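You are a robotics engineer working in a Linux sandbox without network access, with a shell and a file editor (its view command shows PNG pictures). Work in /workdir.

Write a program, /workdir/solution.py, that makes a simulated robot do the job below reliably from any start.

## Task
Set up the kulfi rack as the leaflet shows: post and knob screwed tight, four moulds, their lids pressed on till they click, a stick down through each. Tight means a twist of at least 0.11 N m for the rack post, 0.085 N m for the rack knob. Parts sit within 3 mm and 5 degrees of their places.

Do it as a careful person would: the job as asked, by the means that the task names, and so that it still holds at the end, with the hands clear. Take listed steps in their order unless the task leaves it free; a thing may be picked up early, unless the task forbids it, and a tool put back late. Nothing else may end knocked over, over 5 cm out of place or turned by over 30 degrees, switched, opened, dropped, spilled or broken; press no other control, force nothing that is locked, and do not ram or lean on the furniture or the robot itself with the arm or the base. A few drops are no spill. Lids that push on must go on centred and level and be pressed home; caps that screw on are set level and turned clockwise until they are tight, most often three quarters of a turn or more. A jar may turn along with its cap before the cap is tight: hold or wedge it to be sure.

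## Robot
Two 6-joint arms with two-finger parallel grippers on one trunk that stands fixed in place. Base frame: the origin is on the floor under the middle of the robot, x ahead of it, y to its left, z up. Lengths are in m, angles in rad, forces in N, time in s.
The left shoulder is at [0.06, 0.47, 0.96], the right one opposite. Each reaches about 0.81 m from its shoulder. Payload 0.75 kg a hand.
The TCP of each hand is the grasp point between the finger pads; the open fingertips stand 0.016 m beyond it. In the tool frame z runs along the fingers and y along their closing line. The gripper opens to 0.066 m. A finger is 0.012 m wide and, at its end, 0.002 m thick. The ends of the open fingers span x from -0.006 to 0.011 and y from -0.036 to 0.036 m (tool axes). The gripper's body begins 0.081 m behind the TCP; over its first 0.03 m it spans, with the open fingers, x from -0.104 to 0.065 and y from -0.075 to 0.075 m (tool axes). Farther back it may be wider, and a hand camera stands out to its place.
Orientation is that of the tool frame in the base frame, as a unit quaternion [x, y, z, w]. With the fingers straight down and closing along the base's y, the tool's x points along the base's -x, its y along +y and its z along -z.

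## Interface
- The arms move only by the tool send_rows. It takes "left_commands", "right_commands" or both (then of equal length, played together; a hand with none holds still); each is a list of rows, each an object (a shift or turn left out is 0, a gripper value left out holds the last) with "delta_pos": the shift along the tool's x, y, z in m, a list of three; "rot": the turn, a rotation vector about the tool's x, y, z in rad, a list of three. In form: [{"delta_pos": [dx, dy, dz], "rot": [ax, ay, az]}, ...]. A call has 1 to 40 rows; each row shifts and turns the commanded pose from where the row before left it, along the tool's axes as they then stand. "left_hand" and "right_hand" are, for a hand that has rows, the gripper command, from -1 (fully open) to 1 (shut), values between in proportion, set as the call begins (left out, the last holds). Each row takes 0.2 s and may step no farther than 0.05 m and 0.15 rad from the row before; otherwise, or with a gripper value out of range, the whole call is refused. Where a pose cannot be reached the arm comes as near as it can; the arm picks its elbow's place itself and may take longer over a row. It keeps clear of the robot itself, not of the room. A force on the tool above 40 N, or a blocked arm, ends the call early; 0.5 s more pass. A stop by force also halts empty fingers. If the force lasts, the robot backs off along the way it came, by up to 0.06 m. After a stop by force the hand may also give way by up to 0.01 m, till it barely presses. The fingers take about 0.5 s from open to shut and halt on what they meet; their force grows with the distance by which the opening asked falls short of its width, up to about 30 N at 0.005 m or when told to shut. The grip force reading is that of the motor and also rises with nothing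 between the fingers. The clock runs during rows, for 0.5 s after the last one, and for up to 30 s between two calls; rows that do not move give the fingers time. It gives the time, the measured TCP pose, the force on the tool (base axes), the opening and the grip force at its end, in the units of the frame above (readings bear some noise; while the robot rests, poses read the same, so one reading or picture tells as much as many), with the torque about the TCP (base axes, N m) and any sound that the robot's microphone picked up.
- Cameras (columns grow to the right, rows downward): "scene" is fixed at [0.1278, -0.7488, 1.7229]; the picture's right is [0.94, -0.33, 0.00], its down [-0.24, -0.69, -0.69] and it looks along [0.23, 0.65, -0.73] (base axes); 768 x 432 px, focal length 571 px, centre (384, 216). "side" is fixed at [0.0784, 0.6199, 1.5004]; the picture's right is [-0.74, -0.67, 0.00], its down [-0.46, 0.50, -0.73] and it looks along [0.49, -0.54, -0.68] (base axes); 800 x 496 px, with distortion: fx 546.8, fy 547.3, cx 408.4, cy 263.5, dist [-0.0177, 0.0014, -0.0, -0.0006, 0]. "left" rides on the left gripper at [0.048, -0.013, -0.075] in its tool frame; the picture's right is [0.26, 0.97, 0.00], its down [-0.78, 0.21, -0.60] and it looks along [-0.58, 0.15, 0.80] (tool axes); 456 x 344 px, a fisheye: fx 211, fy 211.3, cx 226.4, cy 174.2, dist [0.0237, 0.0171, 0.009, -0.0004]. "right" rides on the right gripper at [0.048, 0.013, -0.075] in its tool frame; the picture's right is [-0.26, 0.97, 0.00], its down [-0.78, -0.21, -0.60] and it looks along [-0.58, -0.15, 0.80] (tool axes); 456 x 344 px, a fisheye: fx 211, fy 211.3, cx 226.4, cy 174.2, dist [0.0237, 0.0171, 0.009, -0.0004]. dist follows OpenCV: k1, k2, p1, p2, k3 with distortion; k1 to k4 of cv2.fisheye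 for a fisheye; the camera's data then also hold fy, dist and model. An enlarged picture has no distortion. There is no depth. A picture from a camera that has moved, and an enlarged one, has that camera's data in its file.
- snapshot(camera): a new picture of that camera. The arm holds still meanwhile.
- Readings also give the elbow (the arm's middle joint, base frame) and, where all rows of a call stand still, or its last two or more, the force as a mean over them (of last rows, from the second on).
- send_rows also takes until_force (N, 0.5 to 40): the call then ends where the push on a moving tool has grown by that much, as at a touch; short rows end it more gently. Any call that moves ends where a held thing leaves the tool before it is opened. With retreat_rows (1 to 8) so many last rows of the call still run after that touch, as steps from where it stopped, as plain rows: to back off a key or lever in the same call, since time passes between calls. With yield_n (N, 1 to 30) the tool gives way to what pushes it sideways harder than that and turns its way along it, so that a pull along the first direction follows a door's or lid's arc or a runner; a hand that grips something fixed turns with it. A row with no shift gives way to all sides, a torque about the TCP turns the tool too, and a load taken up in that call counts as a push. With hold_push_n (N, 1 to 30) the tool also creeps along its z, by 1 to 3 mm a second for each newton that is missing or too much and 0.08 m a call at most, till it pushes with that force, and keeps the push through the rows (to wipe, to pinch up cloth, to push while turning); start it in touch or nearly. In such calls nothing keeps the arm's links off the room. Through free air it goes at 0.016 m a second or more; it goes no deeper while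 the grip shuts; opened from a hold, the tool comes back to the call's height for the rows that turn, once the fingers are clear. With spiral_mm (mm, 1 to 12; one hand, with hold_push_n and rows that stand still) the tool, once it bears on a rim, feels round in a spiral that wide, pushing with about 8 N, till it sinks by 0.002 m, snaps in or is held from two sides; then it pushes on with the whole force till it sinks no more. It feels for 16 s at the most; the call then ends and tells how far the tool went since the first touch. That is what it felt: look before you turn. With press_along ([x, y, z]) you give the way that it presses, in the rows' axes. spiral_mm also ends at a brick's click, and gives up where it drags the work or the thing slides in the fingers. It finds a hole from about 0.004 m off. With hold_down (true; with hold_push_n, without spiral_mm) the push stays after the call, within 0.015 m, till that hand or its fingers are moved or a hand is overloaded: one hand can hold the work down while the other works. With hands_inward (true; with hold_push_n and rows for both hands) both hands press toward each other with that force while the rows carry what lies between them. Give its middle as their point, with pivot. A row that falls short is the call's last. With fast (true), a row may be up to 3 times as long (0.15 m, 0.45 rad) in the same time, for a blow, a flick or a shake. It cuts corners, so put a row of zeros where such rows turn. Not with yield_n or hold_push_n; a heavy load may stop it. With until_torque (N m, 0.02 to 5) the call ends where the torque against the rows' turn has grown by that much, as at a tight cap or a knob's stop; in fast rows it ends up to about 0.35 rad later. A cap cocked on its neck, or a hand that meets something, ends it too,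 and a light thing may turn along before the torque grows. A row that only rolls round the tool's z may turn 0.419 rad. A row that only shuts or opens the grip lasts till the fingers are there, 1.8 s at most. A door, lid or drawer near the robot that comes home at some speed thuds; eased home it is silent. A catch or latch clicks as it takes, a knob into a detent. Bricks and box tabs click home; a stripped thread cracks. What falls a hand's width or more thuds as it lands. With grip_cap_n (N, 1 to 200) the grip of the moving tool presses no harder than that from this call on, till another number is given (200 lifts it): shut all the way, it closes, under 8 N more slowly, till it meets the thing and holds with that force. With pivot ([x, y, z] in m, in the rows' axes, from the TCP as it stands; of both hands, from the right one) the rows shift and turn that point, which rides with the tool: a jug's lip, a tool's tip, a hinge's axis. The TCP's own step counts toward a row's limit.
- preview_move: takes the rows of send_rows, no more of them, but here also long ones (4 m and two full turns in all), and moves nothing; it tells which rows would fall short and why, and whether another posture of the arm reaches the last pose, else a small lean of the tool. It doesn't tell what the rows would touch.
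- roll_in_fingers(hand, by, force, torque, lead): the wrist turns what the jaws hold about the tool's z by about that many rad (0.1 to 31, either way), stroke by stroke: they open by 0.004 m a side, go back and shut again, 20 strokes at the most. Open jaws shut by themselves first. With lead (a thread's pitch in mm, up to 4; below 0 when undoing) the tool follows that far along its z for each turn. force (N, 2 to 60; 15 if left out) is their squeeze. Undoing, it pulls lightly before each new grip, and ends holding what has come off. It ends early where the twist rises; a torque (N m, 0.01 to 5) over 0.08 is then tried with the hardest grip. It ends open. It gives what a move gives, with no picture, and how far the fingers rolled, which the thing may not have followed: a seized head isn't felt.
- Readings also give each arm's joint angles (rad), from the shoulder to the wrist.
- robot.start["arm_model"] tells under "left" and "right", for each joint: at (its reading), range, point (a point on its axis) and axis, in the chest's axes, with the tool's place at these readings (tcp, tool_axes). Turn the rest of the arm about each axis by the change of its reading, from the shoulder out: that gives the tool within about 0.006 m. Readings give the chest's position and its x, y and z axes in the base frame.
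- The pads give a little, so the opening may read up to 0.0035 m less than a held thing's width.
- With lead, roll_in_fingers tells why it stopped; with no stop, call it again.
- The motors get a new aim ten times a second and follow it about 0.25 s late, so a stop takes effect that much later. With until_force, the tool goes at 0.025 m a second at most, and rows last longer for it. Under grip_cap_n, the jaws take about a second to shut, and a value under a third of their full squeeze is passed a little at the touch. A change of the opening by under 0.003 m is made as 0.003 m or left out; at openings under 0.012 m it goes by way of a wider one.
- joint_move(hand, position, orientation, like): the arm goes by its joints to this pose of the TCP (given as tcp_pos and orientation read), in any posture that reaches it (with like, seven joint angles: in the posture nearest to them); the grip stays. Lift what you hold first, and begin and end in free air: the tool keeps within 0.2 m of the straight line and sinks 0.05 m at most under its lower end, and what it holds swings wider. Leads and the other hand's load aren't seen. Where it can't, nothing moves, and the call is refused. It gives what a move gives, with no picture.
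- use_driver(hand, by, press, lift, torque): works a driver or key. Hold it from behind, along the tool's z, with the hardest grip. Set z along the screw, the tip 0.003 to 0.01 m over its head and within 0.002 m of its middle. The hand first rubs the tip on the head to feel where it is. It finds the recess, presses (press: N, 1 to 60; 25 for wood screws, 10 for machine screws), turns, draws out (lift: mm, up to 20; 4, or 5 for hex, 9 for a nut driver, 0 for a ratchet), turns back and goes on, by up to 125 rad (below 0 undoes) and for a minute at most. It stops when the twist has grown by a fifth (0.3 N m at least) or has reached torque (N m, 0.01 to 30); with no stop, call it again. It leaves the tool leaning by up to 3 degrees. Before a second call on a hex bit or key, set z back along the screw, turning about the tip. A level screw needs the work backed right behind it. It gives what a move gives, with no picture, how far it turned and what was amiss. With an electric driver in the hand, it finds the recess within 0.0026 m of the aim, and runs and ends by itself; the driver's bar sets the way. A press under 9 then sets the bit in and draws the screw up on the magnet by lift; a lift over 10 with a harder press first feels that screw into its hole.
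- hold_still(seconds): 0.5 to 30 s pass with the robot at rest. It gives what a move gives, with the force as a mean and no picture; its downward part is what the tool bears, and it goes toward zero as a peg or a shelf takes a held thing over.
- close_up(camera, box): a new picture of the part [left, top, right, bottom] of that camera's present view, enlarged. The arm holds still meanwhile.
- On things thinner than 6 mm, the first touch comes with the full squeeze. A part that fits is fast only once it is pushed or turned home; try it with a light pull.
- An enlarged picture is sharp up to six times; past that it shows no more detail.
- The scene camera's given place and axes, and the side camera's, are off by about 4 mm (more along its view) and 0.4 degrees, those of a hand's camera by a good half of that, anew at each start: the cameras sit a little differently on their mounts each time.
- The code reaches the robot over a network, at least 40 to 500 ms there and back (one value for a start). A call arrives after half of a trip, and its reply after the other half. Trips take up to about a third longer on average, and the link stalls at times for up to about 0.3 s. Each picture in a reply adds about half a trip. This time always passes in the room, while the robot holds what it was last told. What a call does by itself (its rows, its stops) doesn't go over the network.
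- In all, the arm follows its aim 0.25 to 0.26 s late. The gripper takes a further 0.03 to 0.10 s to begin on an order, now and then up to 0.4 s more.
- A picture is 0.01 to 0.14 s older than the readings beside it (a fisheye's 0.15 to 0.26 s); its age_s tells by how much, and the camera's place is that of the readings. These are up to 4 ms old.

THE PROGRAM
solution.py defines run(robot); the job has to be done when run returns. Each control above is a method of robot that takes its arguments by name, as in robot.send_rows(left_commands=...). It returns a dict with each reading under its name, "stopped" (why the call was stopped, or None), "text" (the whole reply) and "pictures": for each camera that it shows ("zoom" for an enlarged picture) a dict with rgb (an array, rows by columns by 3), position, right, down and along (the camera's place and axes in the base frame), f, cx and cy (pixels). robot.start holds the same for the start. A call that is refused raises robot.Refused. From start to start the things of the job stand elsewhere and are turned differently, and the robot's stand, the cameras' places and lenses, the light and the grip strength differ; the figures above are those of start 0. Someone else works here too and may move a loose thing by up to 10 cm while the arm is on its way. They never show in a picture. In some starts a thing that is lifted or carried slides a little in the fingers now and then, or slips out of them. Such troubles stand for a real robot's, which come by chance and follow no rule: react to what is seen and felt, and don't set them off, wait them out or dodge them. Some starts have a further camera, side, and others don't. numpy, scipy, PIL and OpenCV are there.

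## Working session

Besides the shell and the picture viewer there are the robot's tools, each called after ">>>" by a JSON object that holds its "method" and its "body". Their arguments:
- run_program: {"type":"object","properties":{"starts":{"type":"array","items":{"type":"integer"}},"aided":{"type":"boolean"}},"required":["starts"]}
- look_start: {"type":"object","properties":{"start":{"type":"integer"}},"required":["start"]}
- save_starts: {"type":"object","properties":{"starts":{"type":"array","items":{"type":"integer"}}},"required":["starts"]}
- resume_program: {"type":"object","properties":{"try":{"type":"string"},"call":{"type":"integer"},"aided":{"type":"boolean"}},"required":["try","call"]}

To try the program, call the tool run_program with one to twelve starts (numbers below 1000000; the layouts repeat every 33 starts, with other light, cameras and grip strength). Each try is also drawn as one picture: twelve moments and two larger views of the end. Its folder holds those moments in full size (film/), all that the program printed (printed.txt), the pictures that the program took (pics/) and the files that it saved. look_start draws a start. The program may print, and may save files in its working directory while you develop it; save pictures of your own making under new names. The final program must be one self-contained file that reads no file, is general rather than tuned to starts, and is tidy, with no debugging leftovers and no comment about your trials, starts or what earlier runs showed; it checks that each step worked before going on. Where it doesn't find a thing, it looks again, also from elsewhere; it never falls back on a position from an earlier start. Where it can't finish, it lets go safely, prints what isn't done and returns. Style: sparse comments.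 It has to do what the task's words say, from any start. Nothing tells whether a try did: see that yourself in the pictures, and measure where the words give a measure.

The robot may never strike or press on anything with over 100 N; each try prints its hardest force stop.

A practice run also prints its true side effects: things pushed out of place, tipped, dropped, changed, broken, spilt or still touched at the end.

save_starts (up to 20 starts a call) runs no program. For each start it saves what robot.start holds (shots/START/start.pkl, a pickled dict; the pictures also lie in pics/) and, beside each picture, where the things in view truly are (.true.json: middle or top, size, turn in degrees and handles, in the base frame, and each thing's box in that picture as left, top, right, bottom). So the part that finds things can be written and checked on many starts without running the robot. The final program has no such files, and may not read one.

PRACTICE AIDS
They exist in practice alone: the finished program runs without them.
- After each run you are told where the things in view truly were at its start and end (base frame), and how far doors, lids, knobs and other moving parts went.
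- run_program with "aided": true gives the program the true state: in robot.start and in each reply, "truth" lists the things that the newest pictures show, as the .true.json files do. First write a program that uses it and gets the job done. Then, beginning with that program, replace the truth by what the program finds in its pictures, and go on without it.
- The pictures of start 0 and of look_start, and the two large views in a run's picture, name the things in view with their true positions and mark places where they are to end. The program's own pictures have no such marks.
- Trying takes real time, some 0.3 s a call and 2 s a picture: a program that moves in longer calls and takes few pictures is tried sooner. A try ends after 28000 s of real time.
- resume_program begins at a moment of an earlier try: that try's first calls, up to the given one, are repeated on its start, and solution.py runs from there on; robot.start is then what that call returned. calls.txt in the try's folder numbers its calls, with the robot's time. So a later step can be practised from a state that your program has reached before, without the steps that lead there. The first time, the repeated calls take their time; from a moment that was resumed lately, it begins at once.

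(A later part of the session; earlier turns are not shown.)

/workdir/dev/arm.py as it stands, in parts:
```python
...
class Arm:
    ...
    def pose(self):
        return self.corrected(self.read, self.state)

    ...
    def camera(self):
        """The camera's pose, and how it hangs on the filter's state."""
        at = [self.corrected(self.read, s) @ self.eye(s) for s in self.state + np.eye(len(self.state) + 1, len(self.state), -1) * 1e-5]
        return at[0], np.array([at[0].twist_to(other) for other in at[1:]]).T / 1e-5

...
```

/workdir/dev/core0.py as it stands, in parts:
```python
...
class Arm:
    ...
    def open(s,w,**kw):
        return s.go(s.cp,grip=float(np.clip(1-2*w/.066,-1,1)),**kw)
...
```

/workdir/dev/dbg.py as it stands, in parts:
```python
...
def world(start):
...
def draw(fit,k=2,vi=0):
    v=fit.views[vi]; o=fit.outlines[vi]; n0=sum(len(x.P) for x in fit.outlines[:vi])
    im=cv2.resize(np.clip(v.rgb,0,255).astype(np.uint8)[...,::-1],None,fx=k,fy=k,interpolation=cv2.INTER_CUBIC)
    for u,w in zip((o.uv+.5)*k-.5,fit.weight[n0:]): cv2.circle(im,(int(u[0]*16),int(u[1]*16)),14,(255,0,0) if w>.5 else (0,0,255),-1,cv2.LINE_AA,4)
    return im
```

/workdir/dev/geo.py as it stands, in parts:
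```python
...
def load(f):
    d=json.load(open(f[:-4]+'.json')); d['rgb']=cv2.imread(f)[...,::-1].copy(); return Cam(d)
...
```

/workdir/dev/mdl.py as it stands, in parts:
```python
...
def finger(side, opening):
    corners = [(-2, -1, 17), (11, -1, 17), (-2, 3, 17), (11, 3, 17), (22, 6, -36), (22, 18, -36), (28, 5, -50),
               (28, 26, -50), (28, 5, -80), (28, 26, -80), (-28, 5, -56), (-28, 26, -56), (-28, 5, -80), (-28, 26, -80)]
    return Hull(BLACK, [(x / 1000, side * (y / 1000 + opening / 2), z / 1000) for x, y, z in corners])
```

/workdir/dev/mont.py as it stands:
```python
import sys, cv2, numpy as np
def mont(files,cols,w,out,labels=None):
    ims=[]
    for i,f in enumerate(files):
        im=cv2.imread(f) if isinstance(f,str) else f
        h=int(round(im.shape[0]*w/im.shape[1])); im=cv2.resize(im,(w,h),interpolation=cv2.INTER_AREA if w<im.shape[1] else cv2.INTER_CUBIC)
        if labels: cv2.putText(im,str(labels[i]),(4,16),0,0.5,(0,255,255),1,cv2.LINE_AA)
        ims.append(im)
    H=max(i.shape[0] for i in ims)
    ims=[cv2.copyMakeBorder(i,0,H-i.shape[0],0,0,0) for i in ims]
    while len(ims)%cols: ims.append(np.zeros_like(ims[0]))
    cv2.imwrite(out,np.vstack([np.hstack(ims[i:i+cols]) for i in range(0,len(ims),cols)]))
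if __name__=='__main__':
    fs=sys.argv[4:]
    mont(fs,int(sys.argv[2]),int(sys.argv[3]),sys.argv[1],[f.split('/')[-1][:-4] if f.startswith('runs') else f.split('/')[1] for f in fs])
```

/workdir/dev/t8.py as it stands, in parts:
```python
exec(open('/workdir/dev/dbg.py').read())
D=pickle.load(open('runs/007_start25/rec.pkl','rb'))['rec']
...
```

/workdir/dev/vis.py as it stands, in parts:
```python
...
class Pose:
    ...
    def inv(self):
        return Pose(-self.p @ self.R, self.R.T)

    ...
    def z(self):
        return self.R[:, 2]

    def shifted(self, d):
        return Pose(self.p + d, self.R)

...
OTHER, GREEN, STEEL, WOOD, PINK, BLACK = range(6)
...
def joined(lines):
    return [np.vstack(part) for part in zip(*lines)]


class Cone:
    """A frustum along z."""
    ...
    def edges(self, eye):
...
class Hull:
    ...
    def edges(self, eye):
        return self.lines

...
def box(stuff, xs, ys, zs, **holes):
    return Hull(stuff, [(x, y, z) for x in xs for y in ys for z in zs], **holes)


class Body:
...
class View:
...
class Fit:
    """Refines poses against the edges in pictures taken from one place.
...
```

View /workdir/out/m1.png

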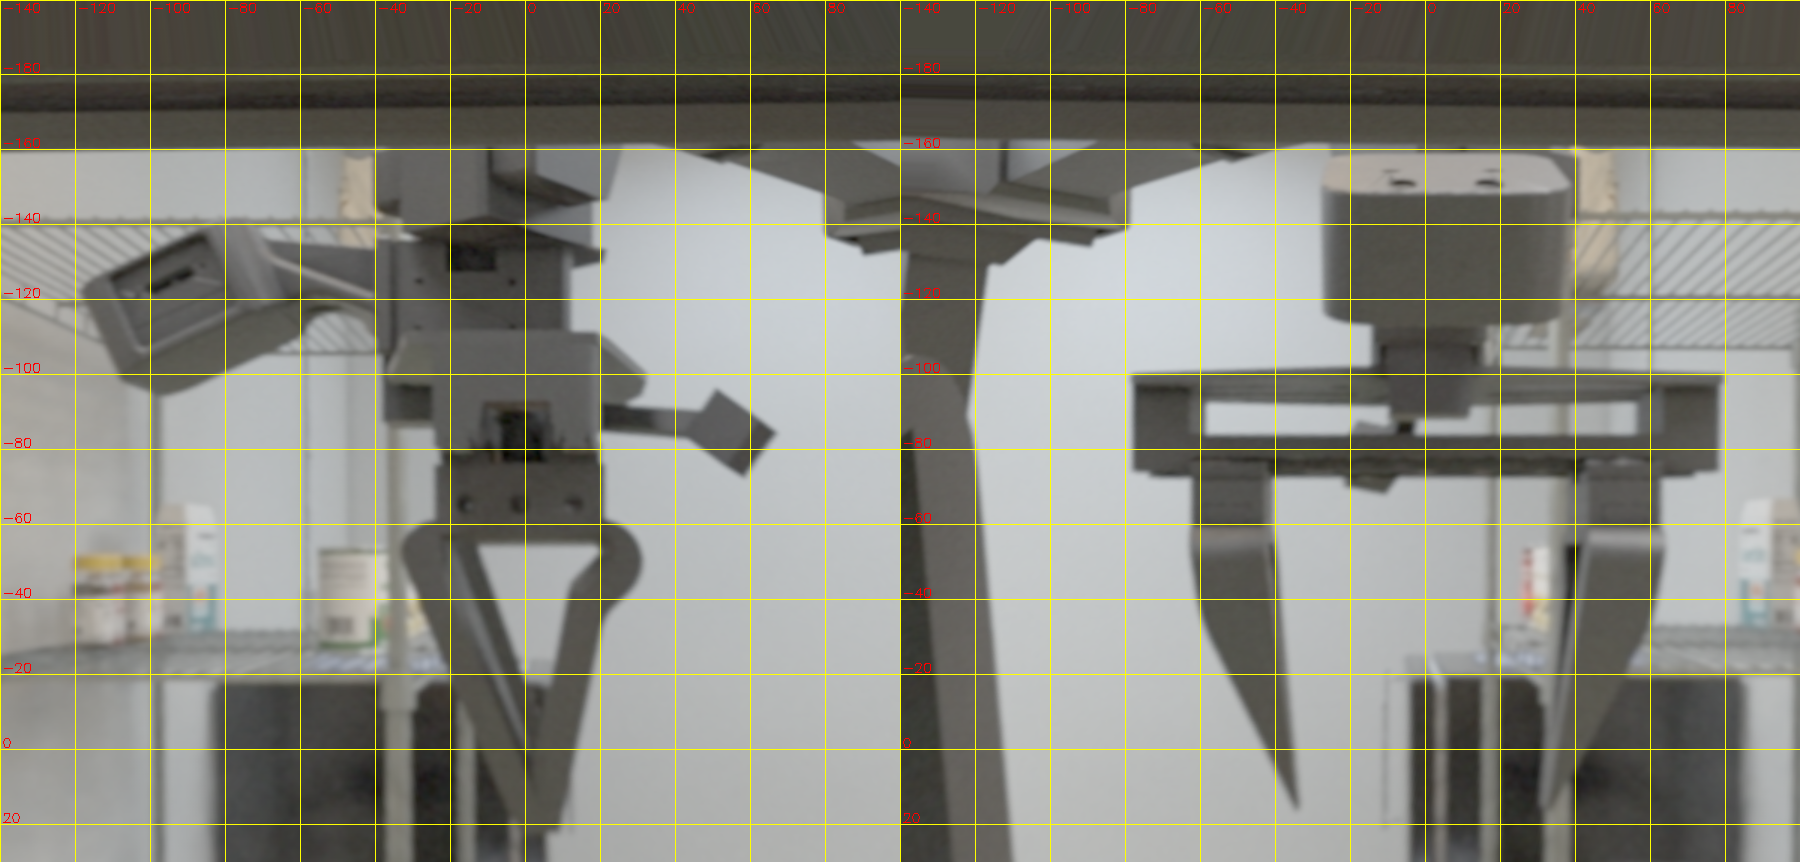

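```bash
cd /workdir
cat > dev/bundle.py <<'E'
exec(open('/workdir/dev/dbg.py').read())
def bundle(make,theta,sig,jobs,rounds=4,out=None):
    """jobs: callables(pieces)->(Fit, [bodies using the shape], piecesfn)"""
    names=list(theta); th=np.array([theta[k] for k in names],float); sg=np.array([sig.get(k,sig['*']) for k in names]); th0=th.copy()
    for it in range(rounds):
        H=np.diag(1/sg**2); g=(th0-th)/sg**2; fits=[]
        for job in jobs:
            f,bs=job(lambda t=th,**k:make(dict(zip(names,t)),**k)); fits.append(f)
            Js=[]
            for o in f.outlines:
                eye=f.camera.pose.p; J=np.zeros((len(o.P),len(th)))
                def pts(t):
                    L=[]
                    for i in f.traced:
                        b=f.bodies[i]; pcs=make(dict(zip(names,t)),**bs[b]) if b in bs else b.pieces
                        L.append(b.pose@joined([p.edges(b.pose.inv@eye) for p in pcs])[0])
                    return np.vstack(L)
                P0=pts(th)
                if len(P0)<=o.keep.max() or np.abs(P0[o.keep]-o.P).max()>.002: print('skip'); Js.append(J); continue
                for k in range(len(th)):
                    t=th.copy(); t[k]+=1e-5; P1=pts(t)
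                    if P1.shape==P0.shape: J[:,k]=((P1-P0)[o.keep]*o.gain).sum(1)/1e-5
                Js.append(J)
            Js=np.vstack(Js); w=f.weight/1.**2; Jp=f.J
            A=(Jp.T*w)@Jp+np.eye(Jp.shape[1]); Bm=(Jp.T*w)@Js; K=np.linalg.solve(A,Bm)
            H+=(Js.T*w)@Js-Bm.T@K; g+=(Js.T*w)@f.miss-K.T@((Jp.T*w)@f.miss-f.x)
        th=th+np.linalg.solve(H,g)
    print({k:f'{v:.2f}±{s:.2f}' for k,v,s in zip(names,th,np.sqrt(np.diag(np.linalg.inv(H))))},[round(f.weight.mean(),2) for f in fits])
    return fits
E
cat > dev/t9.py <<'E'
exec(open('/workdir/dev/bundle.py').read())
D=pickle.load(open('runs/007_start25/rec.pkl','rb'))['rec']
m=lambda st,*a,**k:Cone(st,*[x/1000 for x in a],**k)
def job(i,name,idx=0,shift=(0,0,0)):
    def j(mk):
        r=D[i]; W=world(25); b=[w for w in W if w.name==name][idx]; b.pieces=mk(); b.pose=b.pose.shifted(shift); cam=Body('cam',[],Pose(*r['eye']))
        hand=Body('hand',[finger(-1,r['op']),finger(1,r['op'])],Pose(*r['hand']))
        return Fit([View(r['pic'])],cam,W+[hand],{b:np.diag([.0015]*3+[.004]*3)},[b]),{b:{}}
    return j
S=(-.002,-.001,0); ims=[]
F=bundle(lambda t:[m(STEEL,0,t['a'],t['rs']),m(STEEL,t['a'],t['b'],t['rc'],t['rh']),m(STEEL,t['b'],t['c'],t['rh']),m(STEEL,t['c'],t['d'],t['rh'],t['rc']),m(STEEL,t['d'],109,t['rt'])],
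  dict(a=70,b=72,c=98,d=100,rs=7,rc=9.5,rh=11,rt=2.5),{'*':2,'rh':.1},[job(5,'post'),job(6,'post')]); ims.append(draw(F[0],1))
F=bundle(lambda t:[m(BLACK,0,t['a'],t['rs']),m(BLACK,t['a'],t['b'],t['r']),m(BLACK,t['b'],t['c'],t['r'],t['rd']),m(BLACK,t['c'],30,t['rd'],3)],dict(a=13,b=25,c=28.5,rs=9,r=18,rd=11),{'*':2,'r':.1},[job(8,'knob',0,S),job(22,'knob',0,S)]); ims.append(draw(F[0],1))
W=world(25); lid=[k for k,b in enumerate([w for w in W if w.name=='lid']) if abs(b.pose.p[0]-.329)<.01][0]; ys=[w.pose.p[1] for w in W if w.name=='mould']; o=np.argsort(ys)
F=bundle(lambda t:[m(PINK,0,t['a'],t['r']),m(PINK,t['a'],t['b'],t['r2']),m(PINK,t['b'],t['c'],t['rb'])],dict(a=10,b=14,c=22,r=25,r2=24.3,rb=7),{'*':2,'r':.1},[job(22,'lid',lid,S),job(24,'lid',lid,S)]); ims+=[draw(F[0],1),draw(F[1],1)]
F=bundle(lambda t:[m(STEEL,t['z']-97,0,t['r0'],t['r1']),m(STEEL,0,t['f'],t['rf']),m(STEEL,t['f'],t['z'],t['rn'])],dict(z=13,f=2,r0=8,r1=21,rf=26,rn=22.5),{'*':2,'rf':.1},[job(10,'mould',o[3],S),job(11,'mould',o[3],S),job(13,'mould',o[2],S),job(14,'mould',o[2],S)]); ims+=[draw(F[0],1),draw(F[2],1)]
def rack(t):
    h,P=t['h']/1000,t['P']/1000; return ([box(STEEL,(-h,h),(-h,h),(P-t['t']/1000,P),holes=[(i*t['o']/1000,j*t['o']/1000) for i in(-1,1) for j in(-1,1)],bore=t['r']/1000),box(STEEL,(-.072,.072),(-.072,.072),(0,t['b']/1000)),m(STEEL,t['P'],t['s'],t['rs'])]+[m(STEEL,t['b'],t['P']-t['t'],t['rl'],at=(i*t['l']/1000,j*t['l']/1000)) for i in(-1,1) for j in(-1,1)])
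F=bundle(rack,dict(h=72,P=96.5,t=2,o=38,r=21.5,b=6,s=105,rs=2.5,rl=3,l=66),{'*':1.5},[job(i,'rack',0,S) for i in(15,16,17,18,19,20)]); ims+=[draw(F[1],1),draw(F[4],1)]
mont(ims,4,456,'out/m1.png')
E
time python3 dev/t9.py
```

```text
{'a': '70.65±0.25', 'b': '73.62±0.28', 'c': '97.97±0.17', 'd': '100.15±0.08', 'rs': '6.57±0.04', 'rc': '9.96±0.10', 'rh': '11.25±0.05', 'rt': '2.73±0.05'} [np.float64(0.54), np.float64(0.55)]
{'a': '15.18±0.08', 'b': '26.11±0.29', 'c': '29.72±0.24', 'rs': '9.33±0.08', 'r': '18.13±0.06', 'rd': '12.90±0.39'} [np.float64(0.41), np.float64(0.49)]
{'a': '9.52±0.37', 'b': '13.21±0.11', 'c': '21.26±0.11', 'r': '25.14±0.08', 'r2': '24.77±0.09', 'rb': '7.24±0.05'} [np.float64(0.64), np.float64(0.57)]
{'z': '14.13±0.11', 'f': '2.73±0.11', 'r0': '8.17±0.10', 'r1': '20.77±0.05', 'rf': '26.05±0.06', 'rn': '22.08±0.08'} [np.float64(0.36), np.float64(0.33), np.float64(0.34), np.float64(0.31)]
skip
skip
skip
skip
skip
{'h': '72.19±0.17', 'P': '96.82±0.27', 't': '2.66±0.15', 'o': '38.15±0.07', 'r': '21.36±0.08', 'b': '4.43±0.26', 's': '105.24±0.28', 'rs': '2.41±0.06', 'rl': '2.96±0.03', 'l': '66.50±0.08'} [np.float64(0.73), np.float64(0.65), np.float64(0.75), np.float64(0.36), np.float64(0.41), np.float64(0.51)]
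real	0m7.081s
user	0m12.835s
sys	0m0.207s
```

View /workdir/out/m1.png

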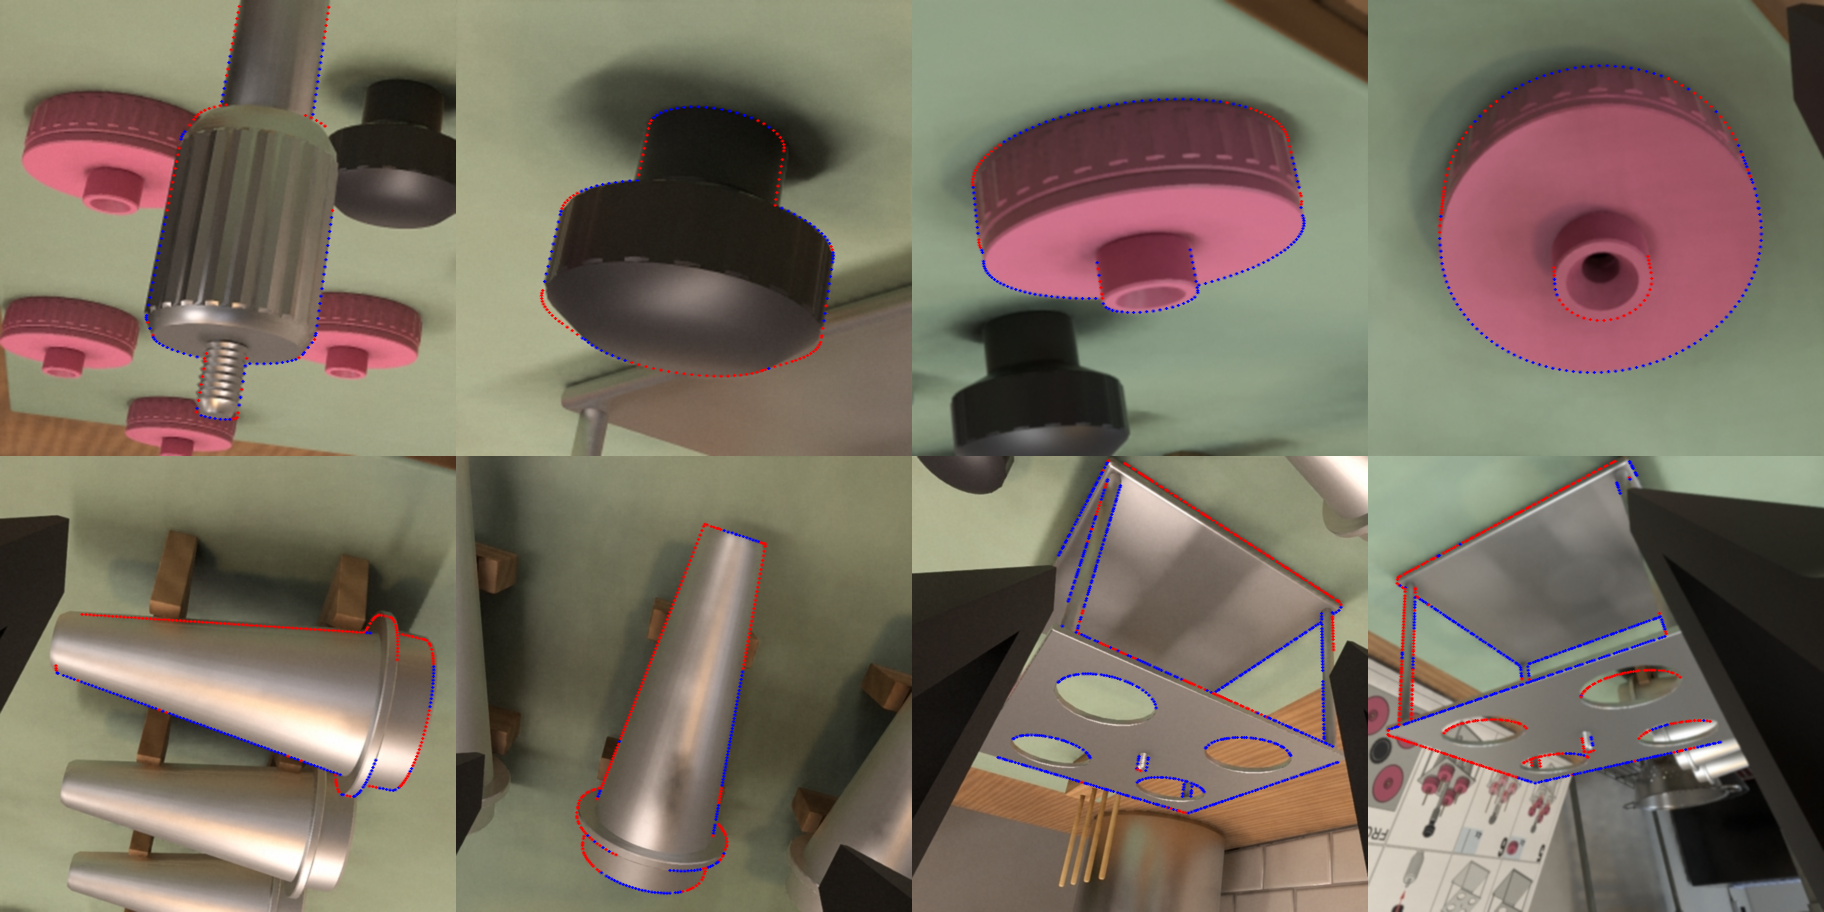

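```bash
cd /workdir; ls dev runs; wc -l dev/*.py; cat dev/vis.py
```

```text
dev:
arm.py
bundle.py
core0.py
dbg.py
devlog.py
e1.py
e2.py
geo.py
mdl.py
mk.sh
mont.py
summ.py
t1.py
t2.py
t3.py
t4.py
t5.py
t6.py
t7.py
t8.py
t9.py
vis.py

runs:
003_start0
004_start0
005_start0
006_start0
006_start12
006_start5
007_start25
  144 dev/arm.py
   29 dev/bundle.py
   54 dev/core0.py
   30 dev/dbg.py
   47 dev/devlog.py
   16 dev/e1.py
   23 dev/e2.py
   52 dev/geo.py
   20 dev/mdl.py
   15 dev/mont.py
   12 dev/summ.py
   12 dev/t1.py
   28 dev/t2.py
   10 dev/t3.py
   16 dev/t4.py
   13 dev/t5.py
   15 dev/t6.py
   30 dev/t7.py
   14 dev/t8.py
   20 dev/t9.py
  347 dev/vis.py
  947 total
import numpy as np
import cv2
from scipy.ndimage import gaussian_filter1d, maximum_filter1d
from scipy.spatial import ConvexHull
from scipy.spatial.transform import Rotation

X, Y, Z = np.eye(3)


def unit(v):
    v = np.asarray(v, float)
    return v / (np.linalg.norm(v, axis=-1, keepdims=True) + 1e-12)


def rot(v):
    return Rotation.from_rotvec(v).as_matrix()


def rotvec(R):
    return Rotation.from_matrix(R).as_rotvec()


def swing(a, b):
    """The shortest turn that takes direction a to direction b."""
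    n = np.cross(unit(a), unit(b))
    return rot(unit(n) * np.arctan2(np.linalg.norm(n), unit(a) @ unit(b)))


class Pose:
    def __init__(self, p=(0, 0, 0), R=np.eye(3)):
        self.p, self.R = np.array(p, float), np.array(R, float)

    def __matmul__(self, other):
        if isinstance(other, Pose):
            return Pose(self @ other.p, self.R @ other.R)
        return np.asarray(other, float) @ self.R.T + self.p

    @property
    def inv(self):
        return Pose(-self.p @ self.R, self.R.T)

    @property
    def z(self):
        return self.R[:, 2]

    def shifted(self, d):
        return Pose(self.p + d, self.R)

    def twisted(self, t):
        return Pose(self.p + t[:3], rot(t[3:]) @ self.R)

    def twist_to(self, other):
        return np.r_[other.p - self.p, rotvec(other.R @ self.R.T)]

    def toward(self, other, share):
        return self.twisted(share * self.twist_to(other))


# ---------------------------------------------------------------- shapes

OTHER, GREEN, STEEL, WOOD, PINK, BLACK = range(6)
# log(R/G), log(B/G) and weighted log brightness, all against the green board
TINT = np.array([[.2, .1, 0], [0, 0, 0], [.17, .17, 0], [.42, -.2, 0], [.75, .4, 0], [.15, .17, -.45]])


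def ring(z, r, at=(0, 0)):
    a = np.linspace(0, 2 * np.pi, int(np.clip(r * 6000 + .4, 24, 130)), endpoint=False)
    return (np.c_[at[0] + r * np.cos(a), at[1] + r * np.sin(a), 0 * a + z],
            np.c_[-np.sin(a), np.cos(a), 0 * a])


def segment(a, b):
    n = int(np.clip(np.linalg.norm(b - a) / .001 + .4, 3, 200))
    return a + (b - a) * ((np.arange(n) + .5) / n)[:, None], np.tile(unit(b - a), (n, 1))


def joined(lines):
    return [np.vstack(part) for part in zip(*lines)]


class Cone:
    """A frustum along z."""

    def __init__(self, stuff, z0, z1, r0, r1=None, at=(0, 0)):
        self.stuff, self.z0, self.z1, self.r0, self.r1 = stuff, z0, z1, r0, r1 or r0
        self.at, self.slope = np.array([*at, 0]), (self.r1 - r0) / (z1 - z0)
        self.rims = [ring(z0, r0, at), ring(z1, self.r1, at)]
        self.centre, self.radius = self.at + Z * (z0 + z1) / 2, np.hypot((z1 - z0) / 2, max(r0, self.r1))

    def edges(self, eye):
        e = eye - self.at
        c = (self.r0 + self.slope * (e[2] - self.z0)) / (np.hypot(e[0], e[1]) + 1e-9)
        lines = list(self.rims)
        for side in (-1, 1) if abs(c) < 1 else ():
            a = np.arctan2(e[1], e[0]) + side * np.arccos(c)
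            u = np.array([np.cos(a), np.sin(a), 0])
            lines.append(segment(self.at + u * self.r0 + Z * self.z0, self.at + u * self.r1 + Z * self.z1))
        return joined(lines)

    def hit(self, eye, d):
        e = eye - self.at
        ta, tb = (self.z0 - e[2]) / d[:, 2], (self.z1 - e[2]) / d[:, 2]
        t0, t1 = np.maximum(np.minimum(ta, tb), 0), np.maximum(ta, tb)
        r, dr = self.r0 + self.slope * (e[2] - self.z0), self.slope * d[:, 2]
        a, b, c = (d[:, :2] ** 2).sum(1) - dr ** 2, d[:, :2] @ e[:2] - r * dr, e[:2] @ e[:2] - r * r
        disc = b * b - a * c
        t = (-b - np.sqrt(np.abs(disc))) / (a + 1e-15)
        t = np.where((disc > 0) & (t > t0), t, np.inf)
        t = np.where((a * t0 + 2 * b) * t0 + c < 0, t0, t)
        return np.where(t < t1, t, np.inf)

    def gap(self, P):
        P = P - self.at
        z = np.clip(P[:, 2], self.z0, self.z1)
        out = np.c_[np.hypot(P[:, 0], P[:, 1]) - self.r0 - self.slope * (z - self.z0),
                    np.maximum(self.z0 - P[:, 2], P[:, 2] - self.z1)]
        return np.linalg.norm(np.maximum(out, 0), axis=1) + np.minimum(out.max(1), 0)


class Hull:
    """A convex solid; with holes, a thin plate in the xy plane."""

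    def __init__(self, stuff, points, holes=(), bore=0.):
        self.stuff, self.holes, self.bore = stuff, np.array(holes).reshape(-1, 2), bore
        hull = ConvexHull(points)
        self.planes, P = np.unique(hull.equations.round(7), axis=0), hull.points
        creases = {tuple(sorted(np.delete(hull.simplices[i], k))) for i, near in enumerate(hull.neighbors)
                   for k, j in enumerate(near) if hull.equations[i, :3] @ hull.equations[j, :3] < .95}
        lines = [segment(P[i], P[j]) for i, j in sorted(creases)]
        lines += [ring(z, bore, at) for at in self.holes for z in (P[:, 2].min(), P[:, 2].max())]
        self.lines, self.centre = joined(lines), (P.min(0) + P.max(0)) / 2
        self.radius = np.linalg.norm(P - self.centre, axis=1).max()

    def edges(self, eye):
        return self.lines

    def hit(self, eye, d):
        rate = d @ self.planes[:, :3].T + 1e-12
        t = -(self.planes[:, :3] @ eye + self.planes[:, 3]) / rate
        t0, t1 = np.where(rate < 0, t, 0).max(1), np.where(rate > 0, t, np.inf).min(1)
        solid = (t0 < t1) & (t1 > 0)
        for at in self.holes:
            solid &= np.maximum(*(np.linalg.norm(eye[:2] + s[:, None] * d[:, :2] - at, axis=1)
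                                  for s in (t0, t1))) > self.bore
        return np.where(solid, t0, np.inf)

    def gap(self, P):
        gap = (P @ self.planes[:, :3].T + self.planes[:, 3]).max(1)
        for at in self.holes:
            gap = np.maximum(gap, self.bore - np.linalg.norm(P[:, :2] - at, axis=1))
        return gap


def box(stuff, xs, ys, zs, **holes):
    return Hull(stuff, [(x, y, z) for x in xs for y in ys for z in zs], **holes)


class Body:
    def __init__(self, name, pieces, pose, traced=True):
        self.name, self.pieces, self.pose, self.traced = name, pieces, pose, traced


def cast(bodies, eye, rays):
    """Distance, material and body index of what each ray meets first."""
    far, stuff, which = np.full(len(rays), 9.), np.full(len(rays), OTHER), np.full(len(rays), -1)
    for i, body in enumerate(bodies):
        e, d = body.pose.inv @ eye, rays @ body.pose.R + 1e-12
        for piece in body.pieces:
            c = piece.centre - e
            near = np.flatnonzero(c @ c - (d @ c) ** 2 < piece.radius ** 2)
            if len(near):
                t = piece.hit(e, d[near])
                first = t < far[near]
                near = near[first]
                far[near], stuff[near], which[near] = t[first], piece.stuff, i
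    return far, stuff, which


# ---------------------------------------------------------------- pictures

class View:
    def __init__(self, pic):
        axes = np.array([pic['right'], pic['down'], pic['along']], float).T
        self.read = Pose(pic['position'], Rotation.from_matrix(axes).as_matrix())
        self.f = np.array([pic['f'], pic.get('fy', pic['f'])])
        self.c = np.array([pic['cx'], pic['cy']]) - .5
        self.fisheye = pic.get('model') == 'fisheye'
        k = np.array(pic.get('dist', np.zeros(4)), float)
        self.k = np.r_[k[3::-1] if self.fisheye else k[1::-1], 1]
        self.rgb = cv2.GaussianBlur(np.asarray(pic['rgb'], np.float32), (0, 0), .6)
        self.size = np.array(self.rgb.shape[1::-1])
        L = np.log(self.rgb + 10)
        self.tint = np.dstack([L[..., 0] - L[..., 1], L[..., 2] - L[..., 1], .3 * L[..., 1]])
        greenish = (self.tint[..., :2].max(2) < -.04) & (self.tint[..., 1] > -.45) & (self.rgb[..., 1] > 70)
        self.board = np.median(self.tint[greenish], 0) if greenish.sum() > 200 else np.array([-.1, -.2, 1.55])

    def px(self, Q):
        """Pixels of points given in the camera's frame."""
        r = np.hypot(Q[..., 0], Q[..., 1]) + 1e-12
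        t = np.arctan2(r, Q[..., 2])
        t = np.minimum(t, 1.7) if self.fisheye else np.tan(np.minimum(t, 1.2))
        return Q[..., :2] * (t * np.polyval(self.k, t * t) / r)[..., None] * self.f + self.c

    def rays(self, uv):
        n = (np.asarray(uv, float) - self.c) / self.f
        t = d = np.hypot(n[..., 0], n[..., 1]) + 1e-12
        for _ in range(10):
            t = .4 * t + .6 * d / np.polyval(self.k, t * t)
        t = t if self.fisheye else np.arctan(t)
        return np.concatenate([n * (np.sin(t) / d)[..., None], np.cos(t)[..., None]], -1)

    def shows(self, uv, margin=2):
        inside = ((uv >= margin) & (uv < self.size - 1 - margin)).all(-1)
        return inside & (np.linalg.norm(uv - self.c, axis=-1) < 236) if self.fisheye else inside

    def sample(self, image, uv):
        return cv2.remap(image, uv.astype(np.float32), None, cv2.INTER_CUBIC, borderMode=cv2.BORDER_REPLICATE)


class Outline:
    """The visible outlines of some bodies in one view, and the picture's edges across them."""
    STEP = .5

    def __init__(self, view, camera, bodies, traced, reach):
        eye, found = camera.p, []
        for i in traced:
            body = bodies[i]
            P, T = joined([piece.edges(body.pose.inv @ eye) for piece in body.pieces])
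            found.append((body.pose @ P, T @ body.pose.R.T, np.full((len(P), 1), i)))
        P, T, owner = joined(found)
        Q = camera.inv @ P
        uv = view.px(Q)
        keep = np.flatnonzero(view.shows(uv, 4))
        keep = keep[cast(bodies, eye, unit(P[keep] - eye))[0] > np.linalg.norm(Q[keep], axis=1) - .001]
        along = view.px(Q[keep] + 1e-5 * T[keep] @ camera.R) - uv[keep]
        normal = unit(along)[:, ::-1] * [1, -1]
        (da, a, ia), (db, b, ib) = (cast(bodies, eye, view.rays(uv[keep] + s * normal) @ camera.R.T) for s in (-.4, .4))
        outline = ((ia != ib) | (a != b) | (np.abs(da - db) > .005)) & ~((a == BLACK) & (b == BLACK))
        chosen = np.flatnonzero(outline)
        chosen = chosen[np.unique((uv[keep][chosen] // 3) @ [1, 4096], return_index=True)[1]]
        keep, normal = keep[chosen], normal[chosen]
        a, b = (cast(bodies, eye, view.rays(uv[keep] + s * normal) @ camera.R.T)[1] for s in (-2, 2))
        clear = (a == BLACK) | (b == BLACK)
        clear = ~clear | np.array([bodies[i].pieces[0].stuff == BLACK for i in owner[keep, 0]], bool)
        keep, normal, a, b = keep[clear], normal[clear], a[clear], b[clear]
        self.P, self.owner, self.uv, self.normal, self.keep = P[keep], owner[keep, 0], uv[keep], normal, keep
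        # pixels across the outline for each metre that a point moves
        self.gain = np.stack([((view.px(Q[keep] + 1e-6 * e) - self.uv) * normal).sum(1) for e in camera.R], 1) * 1e6
        self.offsets = np.arange(-reach - 2, reach + 2.1, self.STEP)
        if not len(keep):
            self.score = self.place = np.zeros((0, len(self.offsets)))
            return
        grid = self.uv[:, None] + self.offsets[:, None] * normal[:, None]
        side = normal[:, None, ::-1] * [1, -1]
        rgb, tint = (sum(view.sample(image, grid + s * side) for s in (-1, 0, 1)) / 3 for image in (view.rgb, view.tint))
        slope = np.linalg.norm(np.gradient(rgb, self.STEP, axis=1), axis=2)
        before, after = np.roll(slope, 1, 1), np.roll(slope, -1, 1)
        peak = (slope > before) & (slope >= after) & view.shows(grid)
        peak[:, :4] = peak[:, -4:] = False
        self.place = self.offsets + self.STEP * .5 * peak * (after - before) / (np.abs(before + after - 2 * slope) + 1e-6)
        expected = TINT[a] - TINT[b]
        match = ((np.roll(tint, 4, 1) - np.roll(tint, -4, 1)) @ expected[..., None])[..., 0]
        match = np.clip(1.4 * match / ((expected ** 2).sum(1)[:, None] + 1e-9), 0, 1)
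        match[(a == b) | (a == OTHER) | (b == OTHER)] = .5
        strength = slope / (rgb.mean(2) + 40)
        self.score = peak * match * strength ** 2 / (strength ** 2 + .05 ** 2)


class Fit:
    """Refines poses against the edges in pictures taken from one place.

    free maps the camera (a Body without pieces) and any bodies to matrices whose columns
    are the twists of one standard deviation; riders move along with the camera.
    """

    def __init__(self, views, camera, bodies, free, traced, riders=()):
        self.views, self.camera, self.bodies, self.free = views, camera, bodies, free
        self.traced = [i for i, body in enumerate(bodies) if body in traced]
        self.riders = {body: camera.pose.inv @ body.pose for body in riders}
        self.origin = {body: body.pose for body in free}
        ends = np.cumsum([0] + [A.shape[1] for A in free.values()])
        self.span = {body: slice(*ends[i:i + 2]) for i, body in enumerate(free)}
        self.x, self.cov = np.zeros(ends[-1]), np.eye(ends[-1])
        self.search()
        for reach, blurs in ((7, (3, 2, 1.5)), (4, (1.5, 1, .8)), (3, (.9, .7, .6))):
            self.trace(reach)
            self.settle(blurs)

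    def place(self, x):
        self.x = x
        for body, A in self.free.items():
            body.pose = self.origin[body].twisted(A @ x[self.span[body]])
        for body, offset in self.riders.items():
            body.pose = self.camera.pose @ offset

    def trace(self, reach):
        found = [Outline(view, self.camera.pose, self.bodies, self.traced, reach) for view in self.views]
        self.outlines, self.offsets = found, found[0].offsets
        P, gain, self.owner, self.score, self.where = (
            np.concatenate([getattr(o, key) for o in found]) for key in ('P', 'gain', 'owner', 'score', 'place'))
        self.J = np.zeros((len(P), len(self.x)))
        for body, A in self.free.items():
            sign = -np.ones(len(P)) if body is self.camera else self.owner == self.bodies.index(body)
            self.J[:, self.span[body]] = sign[:, None] * np.c_[gain, np.cross(P - body.pose.p, gain)] @ A

    def search(self):
        self.trace(1)
        if len(self.J) < 8:
            return
        spread = np.percentile(np.linalg.norm(self.J, axis=1), 80)
        if spread < 1.2:
            return
        self.trace(int(min(3.5 * spread + 3, 60)))
        pick = np.arange(0, len(self.J), 1 + len(self.J) // 400)
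        J, rng = self.J[pick], np.random.default_rng(0)
        mean, cov = np.zeros(len(self.x)), 1.5 * np.eye(len(self.x))
        for blur in np.geomspace(max(spread / 3, 1.5), 1.5, 5) / Outline.STEP:
            field = gaussian_filter1d(maximum_filter1d(self.score[pick], 2 * int(blur) + 1, axis=1), blur / 2, axis=1)
            field[:, [0, -1]] = field.mean(1, keepdims=True)
            tries = rng.multivariate_normal(mean, cov, 1500)
            cell = np.clip((tries @ J.T - self.offsets[0]) / Outline.STEP + .5, 0, len(self.offsets) - 1).astype(int)
            worth = field[np.arange(len(J)), cell].mean(1) - .004 * (tries ** 2).sum(1)
            best = tries[np.argsort(-worth)[:40]]
            mean, cov = best[:12].mean(0), 1.5 * np.atleast_2d(np.cov(best.T)) + 1e-6 * np.eye(len(mean))
        self.place(mean)

    def settle(self, blurs):
        step = np.zeros(len(self.x))
        for blur in np.repeat(blurs, 3):
            miss = self.where - (self.J @ step)[:, None]
            w = self.score ** 2 * np.exp(-.5 * (miss / blur) ** 2)
            miss = (w * miss).sum(1) / (w.sum(1) + 1e-12)
            weight = w.sum(1) / (w.sum(1) + .08)
            Jw = self.J.T * weight / (1.6 * blur) ** 2
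            self.cov = np.linalg.inv(Jw @ self.J + np.eye(len(step)))
            step = step + self.cov @ (Jw @ miss - self.x - step)
        self.miss, self.weight = miss, weight
        self.place(self.x + step)

    def seen(self, body):
        """How many outline points of the body are in view, and the share that the pictures bear out."""
        mine = self.weight[self.owner == self.bodies.index(body)]
        return len(mine), mine.mean() if len(mine) else 0.

    def covariance(self, body):
        A, s = self.free[body], self.span[body]
        return A @ self.cov[s, s] @ A.T
```

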